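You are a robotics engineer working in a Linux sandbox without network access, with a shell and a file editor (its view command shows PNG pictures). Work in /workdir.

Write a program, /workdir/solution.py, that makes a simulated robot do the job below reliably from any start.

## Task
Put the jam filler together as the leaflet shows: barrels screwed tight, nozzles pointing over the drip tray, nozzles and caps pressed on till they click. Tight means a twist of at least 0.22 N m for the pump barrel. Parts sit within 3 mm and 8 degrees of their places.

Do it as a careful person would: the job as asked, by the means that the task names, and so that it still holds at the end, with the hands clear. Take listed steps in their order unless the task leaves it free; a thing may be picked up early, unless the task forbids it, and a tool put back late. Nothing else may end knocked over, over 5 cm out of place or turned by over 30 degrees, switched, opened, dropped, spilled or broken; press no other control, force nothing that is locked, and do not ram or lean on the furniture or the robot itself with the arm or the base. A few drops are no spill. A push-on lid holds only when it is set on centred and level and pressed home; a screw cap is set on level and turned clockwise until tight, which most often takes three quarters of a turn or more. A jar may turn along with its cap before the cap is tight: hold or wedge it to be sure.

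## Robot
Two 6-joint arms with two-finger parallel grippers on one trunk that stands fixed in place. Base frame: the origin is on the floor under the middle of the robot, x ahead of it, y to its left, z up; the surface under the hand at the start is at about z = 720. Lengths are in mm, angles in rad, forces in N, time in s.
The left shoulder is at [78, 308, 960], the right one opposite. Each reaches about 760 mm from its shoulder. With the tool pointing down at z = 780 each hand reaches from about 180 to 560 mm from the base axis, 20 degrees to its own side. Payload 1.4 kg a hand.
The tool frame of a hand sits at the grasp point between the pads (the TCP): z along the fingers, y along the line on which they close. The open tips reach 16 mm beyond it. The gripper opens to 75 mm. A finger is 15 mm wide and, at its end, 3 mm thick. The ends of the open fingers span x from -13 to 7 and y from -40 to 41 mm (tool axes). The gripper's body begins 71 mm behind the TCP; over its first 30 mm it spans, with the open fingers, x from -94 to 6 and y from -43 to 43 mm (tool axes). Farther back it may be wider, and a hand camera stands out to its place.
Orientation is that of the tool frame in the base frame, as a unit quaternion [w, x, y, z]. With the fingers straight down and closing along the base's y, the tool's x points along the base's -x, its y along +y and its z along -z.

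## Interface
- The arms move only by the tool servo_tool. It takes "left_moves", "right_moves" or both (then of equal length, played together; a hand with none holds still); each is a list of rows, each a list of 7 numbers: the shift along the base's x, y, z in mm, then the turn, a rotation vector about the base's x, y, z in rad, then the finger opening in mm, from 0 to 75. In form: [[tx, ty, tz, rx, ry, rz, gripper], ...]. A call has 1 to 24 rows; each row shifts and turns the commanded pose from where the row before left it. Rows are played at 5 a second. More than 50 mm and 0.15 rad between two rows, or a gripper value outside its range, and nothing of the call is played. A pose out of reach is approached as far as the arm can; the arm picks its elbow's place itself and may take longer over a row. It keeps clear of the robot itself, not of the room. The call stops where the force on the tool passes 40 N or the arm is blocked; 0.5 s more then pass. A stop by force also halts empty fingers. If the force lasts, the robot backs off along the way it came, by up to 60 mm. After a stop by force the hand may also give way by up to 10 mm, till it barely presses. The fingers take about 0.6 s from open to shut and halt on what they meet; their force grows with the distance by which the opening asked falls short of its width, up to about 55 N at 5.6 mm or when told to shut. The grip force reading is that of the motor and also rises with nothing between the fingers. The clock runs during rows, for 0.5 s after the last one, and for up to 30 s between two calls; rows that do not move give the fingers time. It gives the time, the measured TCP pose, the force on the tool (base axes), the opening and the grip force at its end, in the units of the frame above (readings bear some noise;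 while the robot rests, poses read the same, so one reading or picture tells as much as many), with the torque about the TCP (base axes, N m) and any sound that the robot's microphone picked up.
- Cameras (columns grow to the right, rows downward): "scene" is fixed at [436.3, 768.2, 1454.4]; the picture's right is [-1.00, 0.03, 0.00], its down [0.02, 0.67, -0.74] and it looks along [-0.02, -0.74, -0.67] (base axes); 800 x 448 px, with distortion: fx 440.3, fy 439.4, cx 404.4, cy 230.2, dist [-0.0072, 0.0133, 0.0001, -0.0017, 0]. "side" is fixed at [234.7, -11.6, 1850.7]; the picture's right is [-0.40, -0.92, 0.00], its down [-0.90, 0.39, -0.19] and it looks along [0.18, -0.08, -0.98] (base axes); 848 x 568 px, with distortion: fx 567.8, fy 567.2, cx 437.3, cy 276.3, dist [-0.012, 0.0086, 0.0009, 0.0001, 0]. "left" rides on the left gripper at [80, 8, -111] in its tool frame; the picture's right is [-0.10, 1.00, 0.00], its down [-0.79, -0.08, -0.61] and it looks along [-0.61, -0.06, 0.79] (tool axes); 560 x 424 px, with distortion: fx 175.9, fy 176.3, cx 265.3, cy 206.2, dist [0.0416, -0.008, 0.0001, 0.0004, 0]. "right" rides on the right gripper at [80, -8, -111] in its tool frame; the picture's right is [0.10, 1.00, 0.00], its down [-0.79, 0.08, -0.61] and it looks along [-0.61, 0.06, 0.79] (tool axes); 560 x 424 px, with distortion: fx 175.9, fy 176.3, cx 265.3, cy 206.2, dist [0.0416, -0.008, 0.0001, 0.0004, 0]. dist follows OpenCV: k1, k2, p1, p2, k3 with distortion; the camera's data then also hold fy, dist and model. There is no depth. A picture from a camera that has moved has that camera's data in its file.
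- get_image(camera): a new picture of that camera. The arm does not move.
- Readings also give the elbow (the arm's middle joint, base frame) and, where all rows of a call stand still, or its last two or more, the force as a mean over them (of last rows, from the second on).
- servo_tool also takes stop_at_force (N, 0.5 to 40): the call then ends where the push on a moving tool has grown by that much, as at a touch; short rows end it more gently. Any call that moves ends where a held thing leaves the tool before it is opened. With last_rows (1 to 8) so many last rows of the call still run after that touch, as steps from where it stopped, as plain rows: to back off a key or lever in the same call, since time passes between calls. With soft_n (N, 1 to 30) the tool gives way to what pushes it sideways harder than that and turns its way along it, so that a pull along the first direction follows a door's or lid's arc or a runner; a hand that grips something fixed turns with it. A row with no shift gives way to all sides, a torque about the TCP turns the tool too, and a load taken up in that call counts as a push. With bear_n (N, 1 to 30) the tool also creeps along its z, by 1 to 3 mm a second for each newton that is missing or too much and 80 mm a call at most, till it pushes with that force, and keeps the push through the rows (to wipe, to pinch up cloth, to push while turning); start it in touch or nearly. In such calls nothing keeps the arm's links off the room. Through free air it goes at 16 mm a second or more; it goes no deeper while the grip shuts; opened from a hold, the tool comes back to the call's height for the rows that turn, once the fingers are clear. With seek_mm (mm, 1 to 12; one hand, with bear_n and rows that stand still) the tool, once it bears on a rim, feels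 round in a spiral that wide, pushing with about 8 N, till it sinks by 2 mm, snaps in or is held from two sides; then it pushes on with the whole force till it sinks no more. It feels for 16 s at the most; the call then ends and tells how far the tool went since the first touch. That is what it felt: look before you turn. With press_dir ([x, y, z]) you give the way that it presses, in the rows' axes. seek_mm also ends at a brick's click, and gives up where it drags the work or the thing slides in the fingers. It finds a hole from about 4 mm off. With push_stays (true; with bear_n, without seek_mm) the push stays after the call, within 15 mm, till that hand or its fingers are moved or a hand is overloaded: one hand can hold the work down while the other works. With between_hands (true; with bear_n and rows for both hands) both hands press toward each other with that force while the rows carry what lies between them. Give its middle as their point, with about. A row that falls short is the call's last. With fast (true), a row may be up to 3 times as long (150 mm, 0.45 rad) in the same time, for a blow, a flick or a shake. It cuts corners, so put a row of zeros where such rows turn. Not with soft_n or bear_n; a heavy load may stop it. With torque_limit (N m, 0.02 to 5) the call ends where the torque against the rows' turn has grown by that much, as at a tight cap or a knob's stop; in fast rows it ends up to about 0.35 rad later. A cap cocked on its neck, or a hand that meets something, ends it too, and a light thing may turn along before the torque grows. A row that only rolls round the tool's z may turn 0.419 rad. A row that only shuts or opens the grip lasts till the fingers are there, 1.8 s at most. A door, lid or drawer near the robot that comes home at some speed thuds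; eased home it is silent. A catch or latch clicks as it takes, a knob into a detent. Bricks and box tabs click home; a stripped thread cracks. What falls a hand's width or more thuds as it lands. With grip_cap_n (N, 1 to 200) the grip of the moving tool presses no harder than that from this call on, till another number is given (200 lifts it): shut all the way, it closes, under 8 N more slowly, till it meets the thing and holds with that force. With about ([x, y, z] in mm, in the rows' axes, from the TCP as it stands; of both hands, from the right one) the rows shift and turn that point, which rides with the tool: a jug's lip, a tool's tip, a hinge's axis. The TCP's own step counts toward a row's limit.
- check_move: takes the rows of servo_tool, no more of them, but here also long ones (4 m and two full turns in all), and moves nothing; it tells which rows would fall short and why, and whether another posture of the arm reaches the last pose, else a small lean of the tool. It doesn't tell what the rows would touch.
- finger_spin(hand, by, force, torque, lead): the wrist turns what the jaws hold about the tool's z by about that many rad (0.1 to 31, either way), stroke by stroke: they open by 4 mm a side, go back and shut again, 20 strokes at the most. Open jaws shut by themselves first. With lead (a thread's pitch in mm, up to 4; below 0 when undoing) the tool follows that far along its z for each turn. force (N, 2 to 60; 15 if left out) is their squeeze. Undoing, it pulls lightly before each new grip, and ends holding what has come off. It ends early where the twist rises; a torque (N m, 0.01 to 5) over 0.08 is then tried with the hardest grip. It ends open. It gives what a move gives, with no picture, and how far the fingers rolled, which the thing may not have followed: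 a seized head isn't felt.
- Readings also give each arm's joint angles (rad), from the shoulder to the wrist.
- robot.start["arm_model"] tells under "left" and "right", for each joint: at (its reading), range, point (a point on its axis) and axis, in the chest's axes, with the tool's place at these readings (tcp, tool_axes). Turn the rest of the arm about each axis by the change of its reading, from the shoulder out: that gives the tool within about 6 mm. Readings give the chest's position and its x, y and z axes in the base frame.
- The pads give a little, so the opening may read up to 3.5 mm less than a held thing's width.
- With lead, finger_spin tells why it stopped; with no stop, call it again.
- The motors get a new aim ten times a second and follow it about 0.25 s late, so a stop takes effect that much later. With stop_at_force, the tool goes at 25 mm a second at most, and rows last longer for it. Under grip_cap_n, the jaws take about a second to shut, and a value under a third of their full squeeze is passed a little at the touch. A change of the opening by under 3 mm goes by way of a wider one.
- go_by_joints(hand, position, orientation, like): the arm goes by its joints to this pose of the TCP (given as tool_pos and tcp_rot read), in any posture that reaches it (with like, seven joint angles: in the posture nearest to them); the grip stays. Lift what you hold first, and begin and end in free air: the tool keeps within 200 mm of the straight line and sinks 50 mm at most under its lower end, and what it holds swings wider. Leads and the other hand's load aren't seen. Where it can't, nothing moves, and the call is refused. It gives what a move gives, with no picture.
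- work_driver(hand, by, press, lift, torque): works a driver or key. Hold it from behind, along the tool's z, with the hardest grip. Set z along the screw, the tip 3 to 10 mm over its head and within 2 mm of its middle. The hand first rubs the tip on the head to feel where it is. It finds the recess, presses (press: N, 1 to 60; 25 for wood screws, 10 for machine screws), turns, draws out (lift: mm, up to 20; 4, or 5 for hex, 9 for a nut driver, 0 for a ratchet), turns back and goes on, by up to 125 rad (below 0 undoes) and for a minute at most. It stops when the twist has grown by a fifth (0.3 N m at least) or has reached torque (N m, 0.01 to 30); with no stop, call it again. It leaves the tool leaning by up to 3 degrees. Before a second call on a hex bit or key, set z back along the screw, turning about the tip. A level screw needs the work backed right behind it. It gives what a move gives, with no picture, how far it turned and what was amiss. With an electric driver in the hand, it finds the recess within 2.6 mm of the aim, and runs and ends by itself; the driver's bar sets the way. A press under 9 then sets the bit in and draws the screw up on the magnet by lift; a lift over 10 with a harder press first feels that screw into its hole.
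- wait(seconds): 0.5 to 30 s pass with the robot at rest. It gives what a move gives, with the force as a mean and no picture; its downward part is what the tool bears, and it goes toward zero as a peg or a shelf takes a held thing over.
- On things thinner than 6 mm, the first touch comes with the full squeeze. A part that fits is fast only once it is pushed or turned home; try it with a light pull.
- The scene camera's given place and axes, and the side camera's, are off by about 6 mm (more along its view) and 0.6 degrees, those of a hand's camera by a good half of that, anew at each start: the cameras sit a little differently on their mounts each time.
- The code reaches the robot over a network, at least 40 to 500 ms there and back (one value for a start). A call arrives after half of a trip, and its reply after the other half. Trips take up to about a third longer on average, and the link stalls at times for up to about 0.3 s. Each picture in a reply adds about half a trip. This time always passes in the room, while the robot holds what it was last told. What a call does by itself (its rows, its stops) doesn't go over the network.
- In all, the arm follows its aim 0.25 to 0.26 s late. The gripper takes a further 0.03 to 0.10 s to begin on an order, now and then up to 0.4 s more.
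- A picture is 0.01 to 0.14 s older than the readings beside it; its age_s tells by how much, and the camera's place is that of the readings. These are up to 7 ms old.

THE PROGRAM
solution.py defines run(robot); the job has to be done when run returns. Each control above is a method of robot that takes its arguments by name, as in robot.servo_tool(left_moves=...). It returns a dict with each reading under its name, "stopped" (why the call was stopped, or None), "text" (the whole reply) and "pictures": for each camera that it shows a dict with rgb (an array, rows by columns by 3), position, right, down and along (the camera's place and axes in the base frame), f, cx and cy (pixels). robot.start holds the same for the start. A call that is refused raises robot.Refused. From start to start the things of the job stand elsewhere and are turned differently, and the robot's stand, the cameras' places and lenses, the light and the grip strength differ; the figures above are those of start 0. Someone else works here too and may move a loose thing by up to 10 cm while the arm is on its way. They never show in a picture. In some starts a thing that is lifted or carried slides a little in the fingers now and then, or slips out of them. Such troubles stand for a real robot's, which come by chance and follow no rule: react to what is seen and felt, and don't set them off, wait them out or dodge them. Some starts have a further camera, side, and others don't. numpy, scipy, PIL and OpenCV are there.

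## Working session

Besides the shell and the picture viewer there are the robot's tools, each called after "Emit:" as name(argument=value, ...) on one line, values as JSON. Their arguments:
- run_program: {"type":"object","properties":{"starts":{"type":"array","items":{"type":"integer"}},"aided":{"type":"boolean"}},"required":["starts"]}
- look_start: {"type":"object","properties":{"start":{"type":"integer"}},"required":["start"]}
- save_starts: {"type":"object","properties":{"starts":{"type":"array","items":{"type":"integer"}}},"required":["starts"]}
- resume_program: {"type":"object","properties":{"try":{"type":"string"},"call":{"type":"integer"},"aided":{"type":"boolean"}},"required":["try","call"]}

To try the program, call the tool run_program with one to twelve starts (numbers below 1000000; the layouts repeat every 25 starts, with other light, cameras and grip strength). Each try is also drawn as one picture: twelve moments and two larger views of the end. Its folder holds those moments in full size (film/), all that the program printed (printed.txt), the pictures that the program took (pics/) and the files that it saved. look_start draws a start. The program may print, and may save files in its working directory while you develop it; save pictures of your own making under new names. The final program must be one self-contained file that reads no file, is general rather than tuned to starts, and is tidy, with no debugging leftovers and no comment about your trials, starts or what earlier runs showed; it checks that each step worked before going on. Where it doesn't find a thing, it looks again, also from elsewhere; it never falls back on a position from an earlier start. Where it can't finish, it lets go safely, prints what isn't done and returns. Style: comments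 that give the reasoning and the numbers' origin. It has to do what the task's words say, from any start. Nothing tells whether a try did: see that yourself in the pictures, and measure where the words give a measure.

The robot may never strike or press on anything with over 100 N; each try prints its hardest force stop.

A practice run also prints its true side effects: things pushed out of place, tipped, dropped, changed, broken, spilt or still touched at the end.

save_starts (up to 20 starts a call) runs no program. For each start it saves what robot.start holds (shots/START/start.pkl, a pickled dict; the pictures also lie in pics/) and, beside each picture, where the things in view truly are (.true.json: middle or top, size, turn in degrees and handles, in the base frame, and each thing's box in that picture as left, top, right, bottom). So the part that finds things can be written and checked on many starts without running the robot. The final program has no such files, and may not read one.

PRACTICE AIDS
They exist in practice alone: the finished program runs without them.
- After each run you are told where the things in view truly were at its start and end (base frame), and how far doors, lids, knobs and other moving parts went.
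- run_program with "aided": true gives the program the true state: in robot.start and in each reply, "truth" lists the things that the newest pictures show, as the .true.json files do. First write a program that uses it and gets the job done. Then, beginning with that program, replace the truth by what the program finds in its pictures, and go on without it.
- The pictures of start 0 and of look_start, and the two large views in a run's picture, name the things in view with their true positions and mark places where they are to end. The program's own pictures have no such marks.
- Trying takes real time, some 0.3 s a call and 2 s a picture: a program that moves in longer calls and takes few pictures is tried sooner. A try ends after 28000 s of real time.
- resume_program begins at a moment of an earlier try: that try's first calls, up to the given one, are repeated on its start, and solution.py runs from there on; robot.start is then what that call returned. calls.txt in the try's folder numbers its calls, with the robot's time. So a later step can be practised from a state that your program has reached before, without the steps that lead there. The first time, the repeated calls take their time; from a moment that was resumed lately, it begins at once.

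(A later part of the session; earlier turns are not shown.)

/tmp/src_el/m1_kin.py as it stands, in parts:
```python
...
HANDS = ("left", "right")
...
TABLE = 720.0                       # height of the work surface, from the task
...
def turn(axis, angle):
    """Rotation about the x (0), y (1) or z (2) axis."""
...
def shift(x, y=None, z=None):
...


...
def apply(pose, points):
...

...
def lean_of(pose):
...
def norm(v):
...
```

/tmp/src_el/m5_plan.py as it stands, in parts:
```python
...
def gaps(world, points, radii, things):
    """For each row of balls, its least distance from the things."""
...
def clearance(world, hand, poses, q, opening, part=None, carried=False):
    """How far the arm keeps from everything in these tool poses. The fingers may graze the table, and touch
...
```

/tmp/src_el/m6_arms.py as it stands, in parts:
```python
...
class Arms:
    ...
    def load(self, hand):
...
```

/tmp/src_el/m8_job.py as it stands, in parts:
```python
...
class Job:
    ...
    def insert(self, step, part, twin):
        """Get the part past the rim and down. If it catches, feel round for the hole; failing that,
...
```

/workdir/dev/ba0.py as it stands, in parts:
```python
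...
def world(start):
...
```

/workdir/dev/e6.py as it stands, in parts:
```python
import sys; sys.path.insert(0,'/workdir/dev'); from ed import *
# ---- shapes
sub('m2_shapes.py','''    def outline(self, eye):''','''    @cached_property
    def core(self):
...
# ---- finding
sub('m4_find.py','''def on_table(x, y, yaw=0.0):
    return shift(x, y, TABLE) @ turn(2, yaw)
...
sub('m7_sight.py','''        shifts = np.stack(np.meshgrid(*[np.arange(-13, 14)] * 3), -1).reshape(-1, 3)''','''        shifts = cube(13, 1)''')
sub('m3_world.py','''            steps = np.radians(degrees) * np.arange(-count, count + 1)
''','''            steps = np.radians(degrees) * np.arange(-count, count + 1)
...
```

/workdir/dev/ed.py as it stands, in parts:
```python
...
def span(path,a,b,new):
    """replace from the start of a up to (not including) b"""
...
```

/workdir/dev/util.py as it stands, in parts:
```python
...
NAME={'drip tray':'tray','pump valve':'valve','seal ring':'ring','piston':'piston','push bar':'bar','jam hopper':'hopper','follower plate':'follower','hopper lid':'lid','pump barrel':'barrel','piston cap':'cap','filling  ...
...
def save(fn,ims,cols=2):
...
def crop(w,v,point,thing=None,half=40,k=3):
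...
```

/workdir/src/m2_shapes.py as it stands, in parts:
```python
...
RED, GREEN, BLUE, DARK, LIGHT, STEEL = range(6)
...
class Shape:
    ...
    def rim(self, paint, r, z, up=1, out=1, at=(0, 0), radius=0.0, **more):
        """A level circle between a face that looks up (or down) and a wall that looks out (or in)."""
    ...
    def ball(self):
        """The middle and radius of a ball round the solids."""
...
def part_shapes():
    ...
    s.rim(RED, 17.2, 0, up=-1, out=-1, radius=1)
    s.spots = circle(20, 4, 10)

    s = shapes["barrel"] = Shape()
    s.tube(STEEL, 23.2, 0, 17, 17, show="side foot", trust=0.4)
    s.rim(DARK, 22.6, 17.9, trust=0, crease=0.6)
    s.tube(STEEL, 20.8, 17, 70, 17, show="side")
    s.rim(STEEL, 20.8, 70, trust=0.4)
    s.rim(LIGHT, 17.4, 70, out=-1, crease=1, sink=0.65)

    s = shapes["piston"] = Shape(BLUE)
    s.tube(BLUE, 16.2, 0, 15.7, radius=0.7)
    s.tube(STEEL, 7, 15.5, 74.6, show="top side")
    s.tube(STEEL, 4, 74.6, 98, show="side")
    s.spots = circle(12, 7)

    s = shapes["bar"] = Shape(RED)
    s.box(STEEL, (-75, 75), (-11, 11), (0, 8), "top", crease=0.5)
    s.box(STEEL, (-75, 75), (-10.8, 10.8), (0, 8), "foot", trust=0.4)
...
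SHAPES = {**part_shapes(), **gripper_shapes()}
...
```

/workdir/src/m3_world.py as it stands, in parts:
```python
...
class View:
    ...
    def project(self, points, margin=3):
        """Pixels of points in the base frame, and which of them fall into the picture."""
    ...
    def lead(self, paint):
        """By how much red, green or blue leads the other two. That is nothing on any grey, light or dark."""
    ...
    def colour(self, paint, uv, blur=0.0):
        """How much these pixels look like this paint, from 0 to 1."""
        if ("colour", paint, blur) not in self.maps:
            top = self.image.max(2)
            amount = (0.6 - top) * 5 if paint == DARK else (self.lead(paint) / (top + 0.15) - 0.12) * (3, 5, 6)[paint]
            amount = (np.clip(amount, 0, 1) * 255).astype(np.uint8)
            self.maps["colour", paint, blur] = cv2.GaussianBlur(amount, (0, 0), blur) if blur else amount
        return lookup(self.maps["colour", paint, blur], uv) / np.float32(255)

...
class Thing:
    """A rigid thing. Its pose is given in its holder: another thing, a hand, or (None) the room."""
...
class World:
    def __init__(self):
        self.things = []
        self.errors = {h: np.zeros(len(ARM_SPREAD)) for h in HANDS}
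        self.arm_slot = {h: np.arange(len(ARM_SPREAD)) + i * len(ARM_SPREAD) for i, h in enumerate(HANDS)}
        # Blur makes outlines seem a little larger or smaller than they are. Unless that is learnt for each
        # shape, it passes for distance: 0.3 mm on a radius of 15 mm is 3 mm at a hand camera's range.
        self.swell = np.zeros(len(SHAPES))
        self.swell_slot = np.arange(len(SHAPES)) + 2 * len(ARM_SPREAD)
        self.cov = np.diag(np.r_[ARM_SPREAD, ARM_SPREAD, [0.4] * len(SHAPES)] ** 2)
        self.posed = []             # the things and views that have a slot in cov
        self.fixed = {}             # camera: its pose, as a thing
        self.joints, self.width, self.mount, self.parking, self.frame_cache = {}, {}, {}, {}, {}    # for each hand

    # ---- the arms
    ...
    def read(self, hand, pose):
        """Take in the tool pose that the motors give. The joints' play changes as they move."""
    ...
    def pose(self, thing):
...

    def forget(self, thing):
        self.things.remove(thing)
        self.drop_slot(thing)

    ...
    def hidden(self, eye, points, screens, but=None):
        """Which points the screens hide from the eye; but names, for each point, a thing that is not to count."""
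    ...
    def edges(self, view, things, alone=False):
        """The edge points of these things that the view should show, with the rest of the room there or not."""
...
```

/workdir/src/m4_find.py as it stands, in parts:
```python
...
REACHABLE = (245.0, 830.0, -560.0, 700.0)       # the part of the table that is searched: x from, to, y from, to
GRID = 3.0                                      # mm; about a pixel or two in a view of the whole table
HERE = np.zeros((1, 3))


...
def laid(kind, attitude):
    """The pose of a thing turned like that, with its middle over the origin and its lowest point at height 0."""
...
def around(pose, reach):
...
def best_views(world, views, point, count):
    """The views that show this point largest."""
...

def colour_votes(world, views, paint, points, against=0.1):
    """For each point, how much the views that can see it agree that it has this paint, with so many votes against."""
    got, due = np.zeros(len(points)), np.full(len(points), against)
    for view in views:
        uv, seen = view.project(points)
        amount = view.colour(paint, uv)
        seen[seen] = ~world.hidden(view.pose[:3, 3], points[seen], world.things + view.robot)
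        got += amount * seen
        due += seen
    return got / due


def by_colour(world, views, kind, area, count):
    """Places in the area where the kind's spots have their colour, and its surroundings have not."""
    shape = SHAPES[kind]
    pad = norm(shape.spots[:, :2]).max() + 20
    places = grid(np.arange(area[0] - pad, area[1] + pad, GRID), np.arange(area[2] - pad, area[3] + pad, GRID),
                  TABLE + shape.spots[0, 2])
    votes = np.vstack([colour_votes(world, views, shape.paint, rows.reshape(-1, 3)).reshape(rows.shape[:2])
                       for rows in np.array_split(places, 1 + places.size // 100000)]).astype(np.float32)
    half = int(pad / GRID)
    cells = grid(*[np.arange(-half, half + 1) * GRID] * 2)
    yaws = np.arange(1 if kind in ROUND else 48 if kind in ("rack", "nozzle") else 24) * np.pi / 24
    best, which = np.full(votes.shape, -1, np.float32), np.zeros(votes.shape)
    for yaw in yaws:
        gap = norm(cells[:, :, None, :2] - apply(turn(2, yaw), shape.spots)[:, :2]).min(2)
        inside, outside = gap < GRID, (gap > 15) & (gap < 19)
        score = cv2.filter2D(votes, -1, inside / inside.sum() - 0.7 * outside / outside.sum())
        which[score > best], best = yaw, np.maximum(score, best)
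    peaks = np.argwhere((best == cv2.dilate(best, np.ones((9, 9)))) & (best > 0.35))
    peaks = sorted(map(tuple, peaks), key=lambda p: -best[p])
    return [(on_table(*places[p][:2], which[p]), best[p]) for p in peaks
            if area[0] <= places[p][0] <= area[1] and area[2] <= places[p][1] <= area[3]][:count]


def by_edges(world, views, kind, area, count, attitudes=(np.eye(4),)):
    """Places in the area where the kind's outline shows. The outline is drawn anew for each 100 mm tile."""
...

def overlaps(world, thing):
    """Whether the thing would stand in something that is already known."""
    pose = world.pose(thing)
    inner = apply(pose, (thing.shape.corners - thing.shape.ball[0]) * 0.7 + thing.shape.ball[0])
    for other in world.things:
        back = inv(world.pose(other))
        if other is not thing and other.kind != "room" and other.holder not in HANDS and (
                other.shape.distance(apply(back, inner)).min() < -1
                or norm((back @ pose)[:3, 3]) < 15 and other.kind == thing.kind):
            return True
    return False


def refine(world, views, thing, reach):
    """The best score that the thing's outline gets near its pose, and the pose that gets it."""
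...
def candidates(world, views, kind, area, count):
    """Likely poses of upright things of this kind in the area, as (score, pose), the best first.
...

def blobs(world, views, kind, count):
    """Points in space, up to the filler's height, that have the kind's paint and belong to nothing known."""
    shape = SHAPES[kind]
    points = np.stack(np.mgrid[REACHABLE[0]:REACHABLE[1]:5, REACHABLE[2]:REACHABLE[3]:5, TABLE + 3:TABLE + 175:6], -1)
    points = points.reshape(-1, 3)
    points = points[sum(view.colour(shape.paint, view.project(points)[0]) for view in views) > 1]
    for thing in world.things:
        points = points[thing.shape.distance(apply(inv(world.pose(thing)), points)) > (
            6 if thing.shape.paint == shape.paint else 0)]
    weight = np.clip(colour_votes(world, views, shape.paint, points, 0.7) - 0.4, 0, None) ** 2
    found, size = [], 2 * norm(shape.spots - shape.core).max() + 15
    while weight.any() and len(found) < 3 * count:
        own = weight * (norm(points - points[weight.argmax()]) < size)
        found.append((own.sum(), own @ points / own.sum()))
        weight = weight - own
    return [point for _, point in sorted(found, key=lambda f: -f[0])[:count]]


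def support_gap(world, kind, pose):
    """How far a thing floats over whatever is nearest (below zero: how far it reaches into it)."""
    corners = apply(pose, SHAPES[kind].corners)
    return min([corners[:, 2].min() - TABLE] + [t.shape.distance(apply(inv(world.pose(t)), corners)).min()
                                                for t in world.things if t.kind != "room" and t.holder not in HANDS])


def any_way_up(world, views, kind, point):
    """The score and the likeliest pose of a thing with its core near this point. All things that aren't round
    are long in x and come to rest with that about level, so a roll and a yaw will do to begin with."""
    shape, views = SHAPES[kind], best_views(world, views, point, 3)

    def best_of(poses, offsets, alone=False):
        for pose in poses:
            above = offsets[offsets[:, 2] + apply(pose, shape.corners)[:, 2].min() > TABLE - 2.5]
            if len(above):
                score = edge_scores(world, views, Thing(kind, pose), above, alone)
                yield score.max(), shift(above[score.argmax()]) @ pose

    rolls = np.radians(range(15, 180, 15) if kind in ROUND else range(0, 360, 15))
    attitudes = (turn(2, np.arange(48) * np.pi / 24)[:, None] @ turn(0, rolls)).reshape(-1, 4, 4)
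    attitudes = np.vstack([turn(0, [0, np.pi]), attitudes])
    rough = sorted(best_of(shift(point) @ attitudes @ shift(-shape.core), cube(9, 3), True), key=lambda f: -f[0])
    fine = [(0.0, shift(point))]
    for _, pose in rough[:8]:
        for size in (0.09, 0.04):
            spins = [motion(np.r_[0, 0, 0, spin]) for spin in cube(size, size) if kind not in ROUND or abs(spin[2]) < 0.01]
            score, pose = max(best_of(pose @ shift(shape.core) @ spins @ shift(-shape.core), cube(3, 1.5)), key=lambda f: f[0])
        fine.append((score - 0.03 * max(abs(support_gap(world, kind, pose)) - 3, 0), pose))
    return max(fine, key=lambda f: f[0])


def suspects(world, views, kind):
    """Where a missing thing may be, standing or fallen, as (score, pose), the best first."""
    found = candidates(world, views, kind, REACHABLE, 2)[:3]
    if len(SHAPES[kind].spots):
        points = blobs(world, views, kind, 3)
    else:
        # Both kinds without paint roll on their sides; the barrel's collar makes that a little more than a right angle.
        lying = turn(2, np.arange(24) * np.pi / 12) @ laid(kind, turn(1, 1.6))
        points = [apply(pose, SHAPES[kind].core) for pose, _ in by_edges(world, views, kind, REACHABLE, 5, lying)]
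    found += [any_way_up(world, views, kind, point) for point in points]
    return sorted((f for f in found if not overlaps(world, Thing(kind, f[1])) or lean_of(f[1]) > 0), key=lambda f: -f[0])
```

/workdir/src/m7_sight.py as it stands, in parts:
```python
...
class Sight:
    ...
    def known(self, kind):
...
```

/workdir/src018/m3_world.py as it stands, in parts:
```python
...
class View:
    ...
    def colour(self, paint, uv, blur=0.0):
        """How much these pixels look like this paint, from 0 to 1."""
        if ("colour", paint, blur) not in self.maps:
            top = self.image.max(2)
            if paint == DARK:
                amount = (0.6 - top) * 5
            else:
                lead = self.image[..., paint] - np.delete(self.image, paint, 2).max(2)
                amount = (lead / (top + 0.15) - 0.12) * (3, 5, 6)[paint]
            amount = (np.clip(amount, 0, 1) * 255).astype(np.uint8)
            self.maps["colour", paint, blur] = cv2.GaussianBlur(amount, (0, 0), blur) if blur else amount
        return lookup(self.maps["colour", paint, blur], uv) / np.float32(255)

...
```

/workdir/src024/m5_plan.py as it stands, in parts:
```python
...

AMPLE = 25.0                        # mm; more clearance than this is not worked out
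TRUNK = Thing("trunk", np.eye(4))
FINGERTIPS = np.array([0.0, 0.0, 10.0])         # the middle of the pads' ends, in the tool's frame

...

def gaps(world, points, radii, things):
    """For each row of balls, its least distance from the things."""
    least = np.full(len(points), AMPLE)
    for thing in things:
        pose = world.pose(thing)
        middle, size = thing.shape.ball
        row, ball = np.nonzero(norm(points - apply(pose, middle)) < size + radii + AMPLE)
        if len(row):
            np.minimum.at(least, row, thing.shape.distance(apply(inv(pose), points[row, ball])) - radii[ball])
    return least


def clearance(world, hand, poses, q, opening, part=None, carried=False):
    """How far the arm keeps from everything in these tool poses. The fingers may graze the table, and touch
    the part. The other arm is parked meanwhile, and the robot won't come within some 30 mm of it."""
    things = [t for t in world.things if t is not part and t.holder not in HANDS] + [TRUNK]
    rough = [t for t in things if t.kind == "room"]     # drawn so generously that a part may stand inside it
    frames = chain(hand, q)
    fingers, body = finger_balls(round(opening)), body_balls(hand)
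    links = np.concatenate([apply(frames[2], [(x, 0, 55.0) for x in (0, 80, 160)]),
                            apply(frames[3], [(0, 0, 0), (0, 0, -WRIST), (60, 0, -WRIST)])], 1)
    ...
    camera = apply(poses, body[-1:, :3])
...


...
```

View /tmp/a.png

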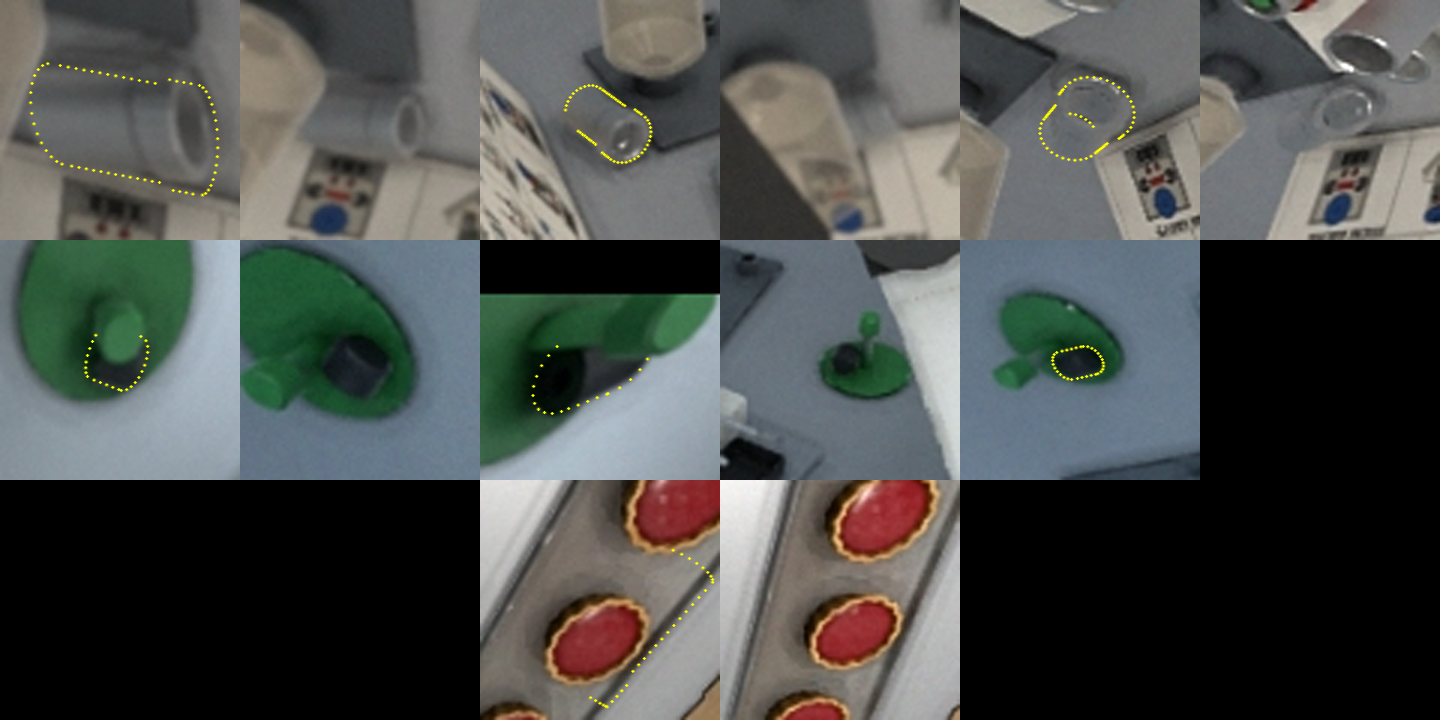

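```bash
cd /workdir/dev; export OMP_NUM_THREADS=1 OPENBLAS_NUM_THREADS=1
cat > e7.py <<'E'
import sys; sys.path.insert(0,'/workdir/dev'); from ed import *
sub('m2_shapes.py','''    s.rim(LIGHT, 17.4, 70, out=-1, crease=1, sink=0.65)
''','''    s.rim(LIGHT, 17.4, 70, out=-1, crease=1, sink=0.65)
    s.rim(LIGHT, 17.4, 0, up=-1, out=-1, trust=0, crease=1, sink=0.65)
''')
sub('m3_world.py','''            amount = (0.6 - top) * 5 if paint == DARK else (self.lead(paint) / (top + 0.15) - 0.12) * (3, 5, 6)[paint]
''','''            if paint == DARK:
                amount = (0.65 - top - np.ptp(self.image, axis=2)) * 5
            else:
                amount = (self.lead(paint) / (top + 0.15) - 0.12) * (3, 5, 6)[paint]
''')
sub('m3_world.py','''        self.fixed = {}             # camera: its pose, as a thing
''','''        self.fixed = {}             # camera: its pose, as a thing
        self.lost = {}              # kind: where one of it was when it was lost sight of
''')
sub('m3_world.py','''    def forget(self, thing):
''','''    def forget(self, thing):
        self.lost[thing.kind] = self.pose(thing)
''')
span('m4_find.py','def colour_votes(','def by_colour(','''def colour_votes(world, views, paint, points, against=0.1, backdrop=()):
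    """For each point, how much the views that can see it agree that it has this paint, with so many votes against.
    A view has no vote where one of the backdrop's things lies behind the point."""
    got, due = np.zeros(len(points)), np.full(len(points), against)
    for view in views:
        eye, (uv, seen) = view.pose[:3, 3], view.project(points)
        amount = view.colour(paint, uv)
        seen[seen] = ~world.hidden(eye, points[seen], world.things + view.robot)
        seen[seen] = ~world.hidden(eye, eye + 5 * (points[seen] - eye), backdrop)
        got += amount * seen
        due += seen
    return got / due


''')
span('m4_find.py','def blobs(','def support_gap(','''def blobs(world, views, kind, area, count):
    """Points over the area, up to the filler's height, that have the kind's paint and belong to nothing known."""
    shape = SHAPES[kind]
    points = np.mgrid[area[0]:area[1]:4, area[2]:area[3]:4, TABLE + 3:TABLE + 175:5].reshape(3, -1).T
    points = points[sum(view.colour(shape.paint, view.project(points)[0]) for view in views) > 1]
    alike = [t for t in world.things if shape.paint in t.shape.edges[:, 16] and t.kind != "barrel"]
    points = points[gaps(world, points[:, None], np.zeros(1), alike) > 5]
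    weight = np.clip(colour_votes(world, views, shape.paint, points, 0.7, alike) - 0.4, 0, None) ** 2
    found, size = [], 2 * norm(shape.spots - shape.core).max() + 15
    while weight.any() and len(found) < 3 * count:
        own = weight * (norm(points - points[weight.argmax()]) < size)
        found.append((own.sum(), own @ points / own.sum()))
        weight = weight - own
    return [point for _, point in sorted(found, key=lambda f: -f[0])[:count]]


''')
span('m4_find.py','def support_gap(','def any_way_up(','''def support_gap(world, kind, pose):
    """How far a thing floats over whatever is nearest (below zero: how far it reaches into it)."""
    corners = apply(pose, SHAPES[kind].corners)
    others = [t for t in world.things if t.kind != "room" and t.holder not in HANDS]
    return min(corners[:, 2].min() - TABLE, gaps(world, corners[None], np.zeros(len(corners)), others)[0])


''')
span('m4_find.py','def suspects(',None,'''def suspects(world, views, kind):
    """Where a missing thing may be, as (score, pose), the best first: standing anywhere on the table,
    or fallen within 280 mm of where it was lost."""
    found = [f for f in candidates(world, views, kind, REACHABLE, 2) if not overlaps(world, Thing(kind, f[1]))][:3]
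    if kind in world.lost:
        area = np.clip(around(world.lost[kind], 280), np.repeat(REACHABLE[::2], 2), np.repeat(REACHABLE[1::2], 2))
        if len(SHAPES[kind].spots):
            points = blobs(world, views, kind, area, 3)
        else:
            # The things without paint roll on their sides; the barrel's collar makes that a little over a right angle.
            lying = turn(2, np.arange(24) * np.pi / 12) @ laid(kind, turn(1, 1.6))
            points = [apply(pose, SHAPES[kind].core) for pose, _ in by_edges(world, views, kind, area, 4, lying)]
        found += [any_way_up(world, views, kind, point) for point in points]
    return sorted(found, key=lambda f: -f[0])
''')
s=open('/workdir/src/m5_plan.py').read(); i=s.index('def gaps('); j=s.index('def clearance('); g=s[i:j]
open('/workdir/src/m5_plan.py','w').write((s[:i]+s[j:]).replace('AMPLE = 25.0                        # mm; more clearance than this is not worked out\n',''))
sub('m4_find.py','def overlaps(',g+'def overlaps(')
sub('m4_find.py','HERE = np.zeros((1, 3))\n','AMPLE = 25.0                                    # mm; more clearance than this is not worked out\nHERE = np.zeros((1, 3))\n')
E
python e7.py
cat > t42.py <<'E'
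from rig import *
import glob
for f in sys.argv[1:] or sorted(glob.glob('/tmp/fl_*.pkl')):
    w,views,truth,missing=pickle.load(open(f,'rb'))
    for t in w.things: t.shape=SHAPES[t.kind]
    for kind in missing:
        if not hasattr(w,'lost'): w.lost={kind:shift({'150':(615,-116,0),'135':(508,-60,0),'164':(427,102,0)}[f[8:11]])}
        t0=time.process_time(); S=suspects(w,views,kind); print(f,kind,'%.0fs'%(time.process_time()-t0),[(t['centre'],t['tilt'],t['yaw']) for t in truth if NAME.get(t['name'])==kind])
        for s,p in S[:5]: print('   %.2f'%s,apply(p,SHAPES[kind].ball[0]),'lean %.0f'%np.degrees(lean_of(p)),'dir %.0f'%np.degrees(np.arctan2(p[1,2],p[0,2])),'gap %.1f'%support_gap(w,kind,p))
E
timeout 570 python t42.py; python t40.py | head -40
```

```text
/tmp/fl_135_242.pkl ring 39s [([514.0, -57.0, 784.0], 31, 95.0), ([514.0, 60.0, 769.0], 0, 50.0)]
   0.81 [510.5 -57.6 784.5] lean 147 dir -73 gap 3.0
   0.39 [344.8  74.6 748.1] lean 93 dir 175 gap -6.9
   0.30 [478.  -19.3 826.9] lean 110 dir -10 gap 3.5
/tmp/fl_150_397.pkl barrel 43s [([704.0, -220.0, 743.0], 93, 25.0), ([515.0, 10.0, 808.0], 0, -74.0)]
   0.46 [767.   76.5 748.7] lean 107 dir 170 gap -1.6
   0.28 [383. 541. 755.] lean 0 dir 0 gap 0.0
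   0.26 [272.  650.5 755. ] lean 0 dir 0 gap 0.0
   0.25 [444.5 548.5 755. ] lean 0 dir 0 gap 0.0
   0.02 [ 782.  -241.5  753.2] lean 112 dir -52 gap 0.7
/tmp/fl_164_722.pkl cap 27s [([465.0, 209.0, 881.0], 0, -51.0), ([383.0, -61.0, 737.0], 87, -165.0)]
   0.38 [382.4 -68.1 738.5] lean 73 dir -83 gap -2.5
   0.33 [520.1  45.9 731.8] lean 105 dir 12 gap -3.1
   0.33 [506.8  44.  733.2] lean 140 dir -86 gap -2.2
2433 20
0 0.5 2 levels [1 0 0 0 0 1] pitch mrad [0. 2. 4. 5. 7.] dz [0.  0.1 0.1]
0.5 0.55 9 levels [5 2 0 0 0 2] pitch mrad [-1.  0.  1.  4. 26.] dz [-6.6 -0.4  0.2]
0.55 0.6 6 levels [6 0 0 0 0 0] pitch mrad [-1.  0.  3.  3.  9.] dz [-1.8 -0.8  0.2]
0.6 0.65 21 levels [21  0  0  0  0  0] pitch mrad [-1.  1.  3.  5.  6.] dz [-2.2 -0.7  0.9]
0.65 0.7 42 levels [41  1  0  0  0  0] pitch mrad [-4. -0.  1.  3.  5.] dz [-2.4 -0.6  1.5]
0.7 0.8 314 levels [313   1   0   0   0   0] pitch mrad [-4.  0.  2.  3.  7.] dz [-3.  -0.6  1.2]
0.8 1 708 levels [693   6   0   0   0   9] pitch mrad [-5. -0.  1.  3.  8.] dz [-3.7 -0.7  2.2]
1 1.5 698 levels [694   4   0   0   0   0] pitch mrad [-4. -2. -0.  2.  7.] dz [-2.9 -0.3  1.9]
1.5 3 633 levels [611   6   1   0   0  15] pitch mrad [-8. -2. -0.  2.  5.] dz [-2.1 -0.   2.2]
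160 402 r [1.1  0.52 1.28] L 9 play [ 0. -0. -0.] dq [ 1.3  -1.45 -0.03] [-3.8, -1.5, -0.9] se
160 417 r [1.11 0.48 1.3 ] L 9 play [-0.  0.  0.] dq [ 0.31 -0.47  0.52] [-3.4, -1.4, 0.1] se
160 432 r [1.1  0.51 1.29] L 9 play [0. 0. 0.] dq [ 0.3  -0.44  0.5 ] [-3.2, -1.6, -0.2] se
160 447 r [1.1  0.52 1.28] L 1 play [-7. 42. -7.] dq [ 0.31 -0.43  0.49] [0.6, 0.3, -0.6] se
133 255 l [1.09 0.52 1.4 ] L 1 play [-3. 25. -2.] dq [ 0.15 -0.3   0.23] [-3.2, 1.5, 0.3] se
```

```bash
cd /workdir/dev; export OMP_NUM_THREADS=1 OPENBLAS_NUM_THREADS=1
python - <<'E'
from rig import *
w,views,truth,missing=pickle.load(open('/tmp/fl_150_397.pkl','rb'))
for t in w.things: t.shape=SHAPES[t.kind]
kind='barrel'; p=np.array((701,-221,743.))
s,T=any_way_up(w,views,kind,p); print(s,apply(T,SHAPES[kind].ball[0]),T[:3,2])
lying = turn(2, np.arange(24) * np.pi / 12) @ laid(kind, turn(1, 1.6))
room=[t for t in w.things if t.kind=='room']
t0=time.time();C=by_edges(w,views,kind,(335,830,-396,164),60,lying); print(time.time()-t0)
O=[]
for i,(pose,sc) in enumerate(C):
    m=apply(pose,SHAPES[kind].core); r=refine(w,best_views(w,views,m,4),Thing(kind,pose),6)[0]
    O.append((r,i,sc,m,np.degrees(np.arctan2(pose[1,2],pose[0,2])),gaps(w,m[None,None],np.zeros(1),room)[0]))
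print(time.time()-t0)
for o in [o for o in sorted(O,key=lambda o:-o[0]) if o[5]>0][:10]: print('%.2f %d %.2f'%o[:3],o[3],'%.0f %.0f'%o[4:])
V=best_views(w,views,p,6); save('/tmp/a.png',[crop(w,v,p,Thing(kind,T) if i else None,half=35,k=4) for i in (0,1) for v in V],6)
E
```

```text
0.3383422055044794 [ 702.5 -222.5  744.5] [ 0.3 -0.9 -0. ]
24.443835496902466
30.53519034385681
0.36 5 0.33 [ 413.  -264.   742.7] -45 25
0.31 19 0.27 [ 419.  -288.   742.7] 75 25
0.30 14 0.28 [ 698.  -204.   742.7] -75 25
0.30 31 0.25 [362.    3.  742.7] -105 25
0.29 26 0.26 [ 647.  -228.   742.7] -60 25
0.29 24 0.26 [ 539.  -249.   742.7] -75 25
0.29 7 0.30 [ 704.  -222.   742.7] -75 22
0.28 22 0.26 [728.   99.  742.7] -75 0
0.27 17 0.27 [ 554.  -231.   742.7] 15 25
0.25 50 0.23 [ 551.  -243.   742.7] -30 25
```

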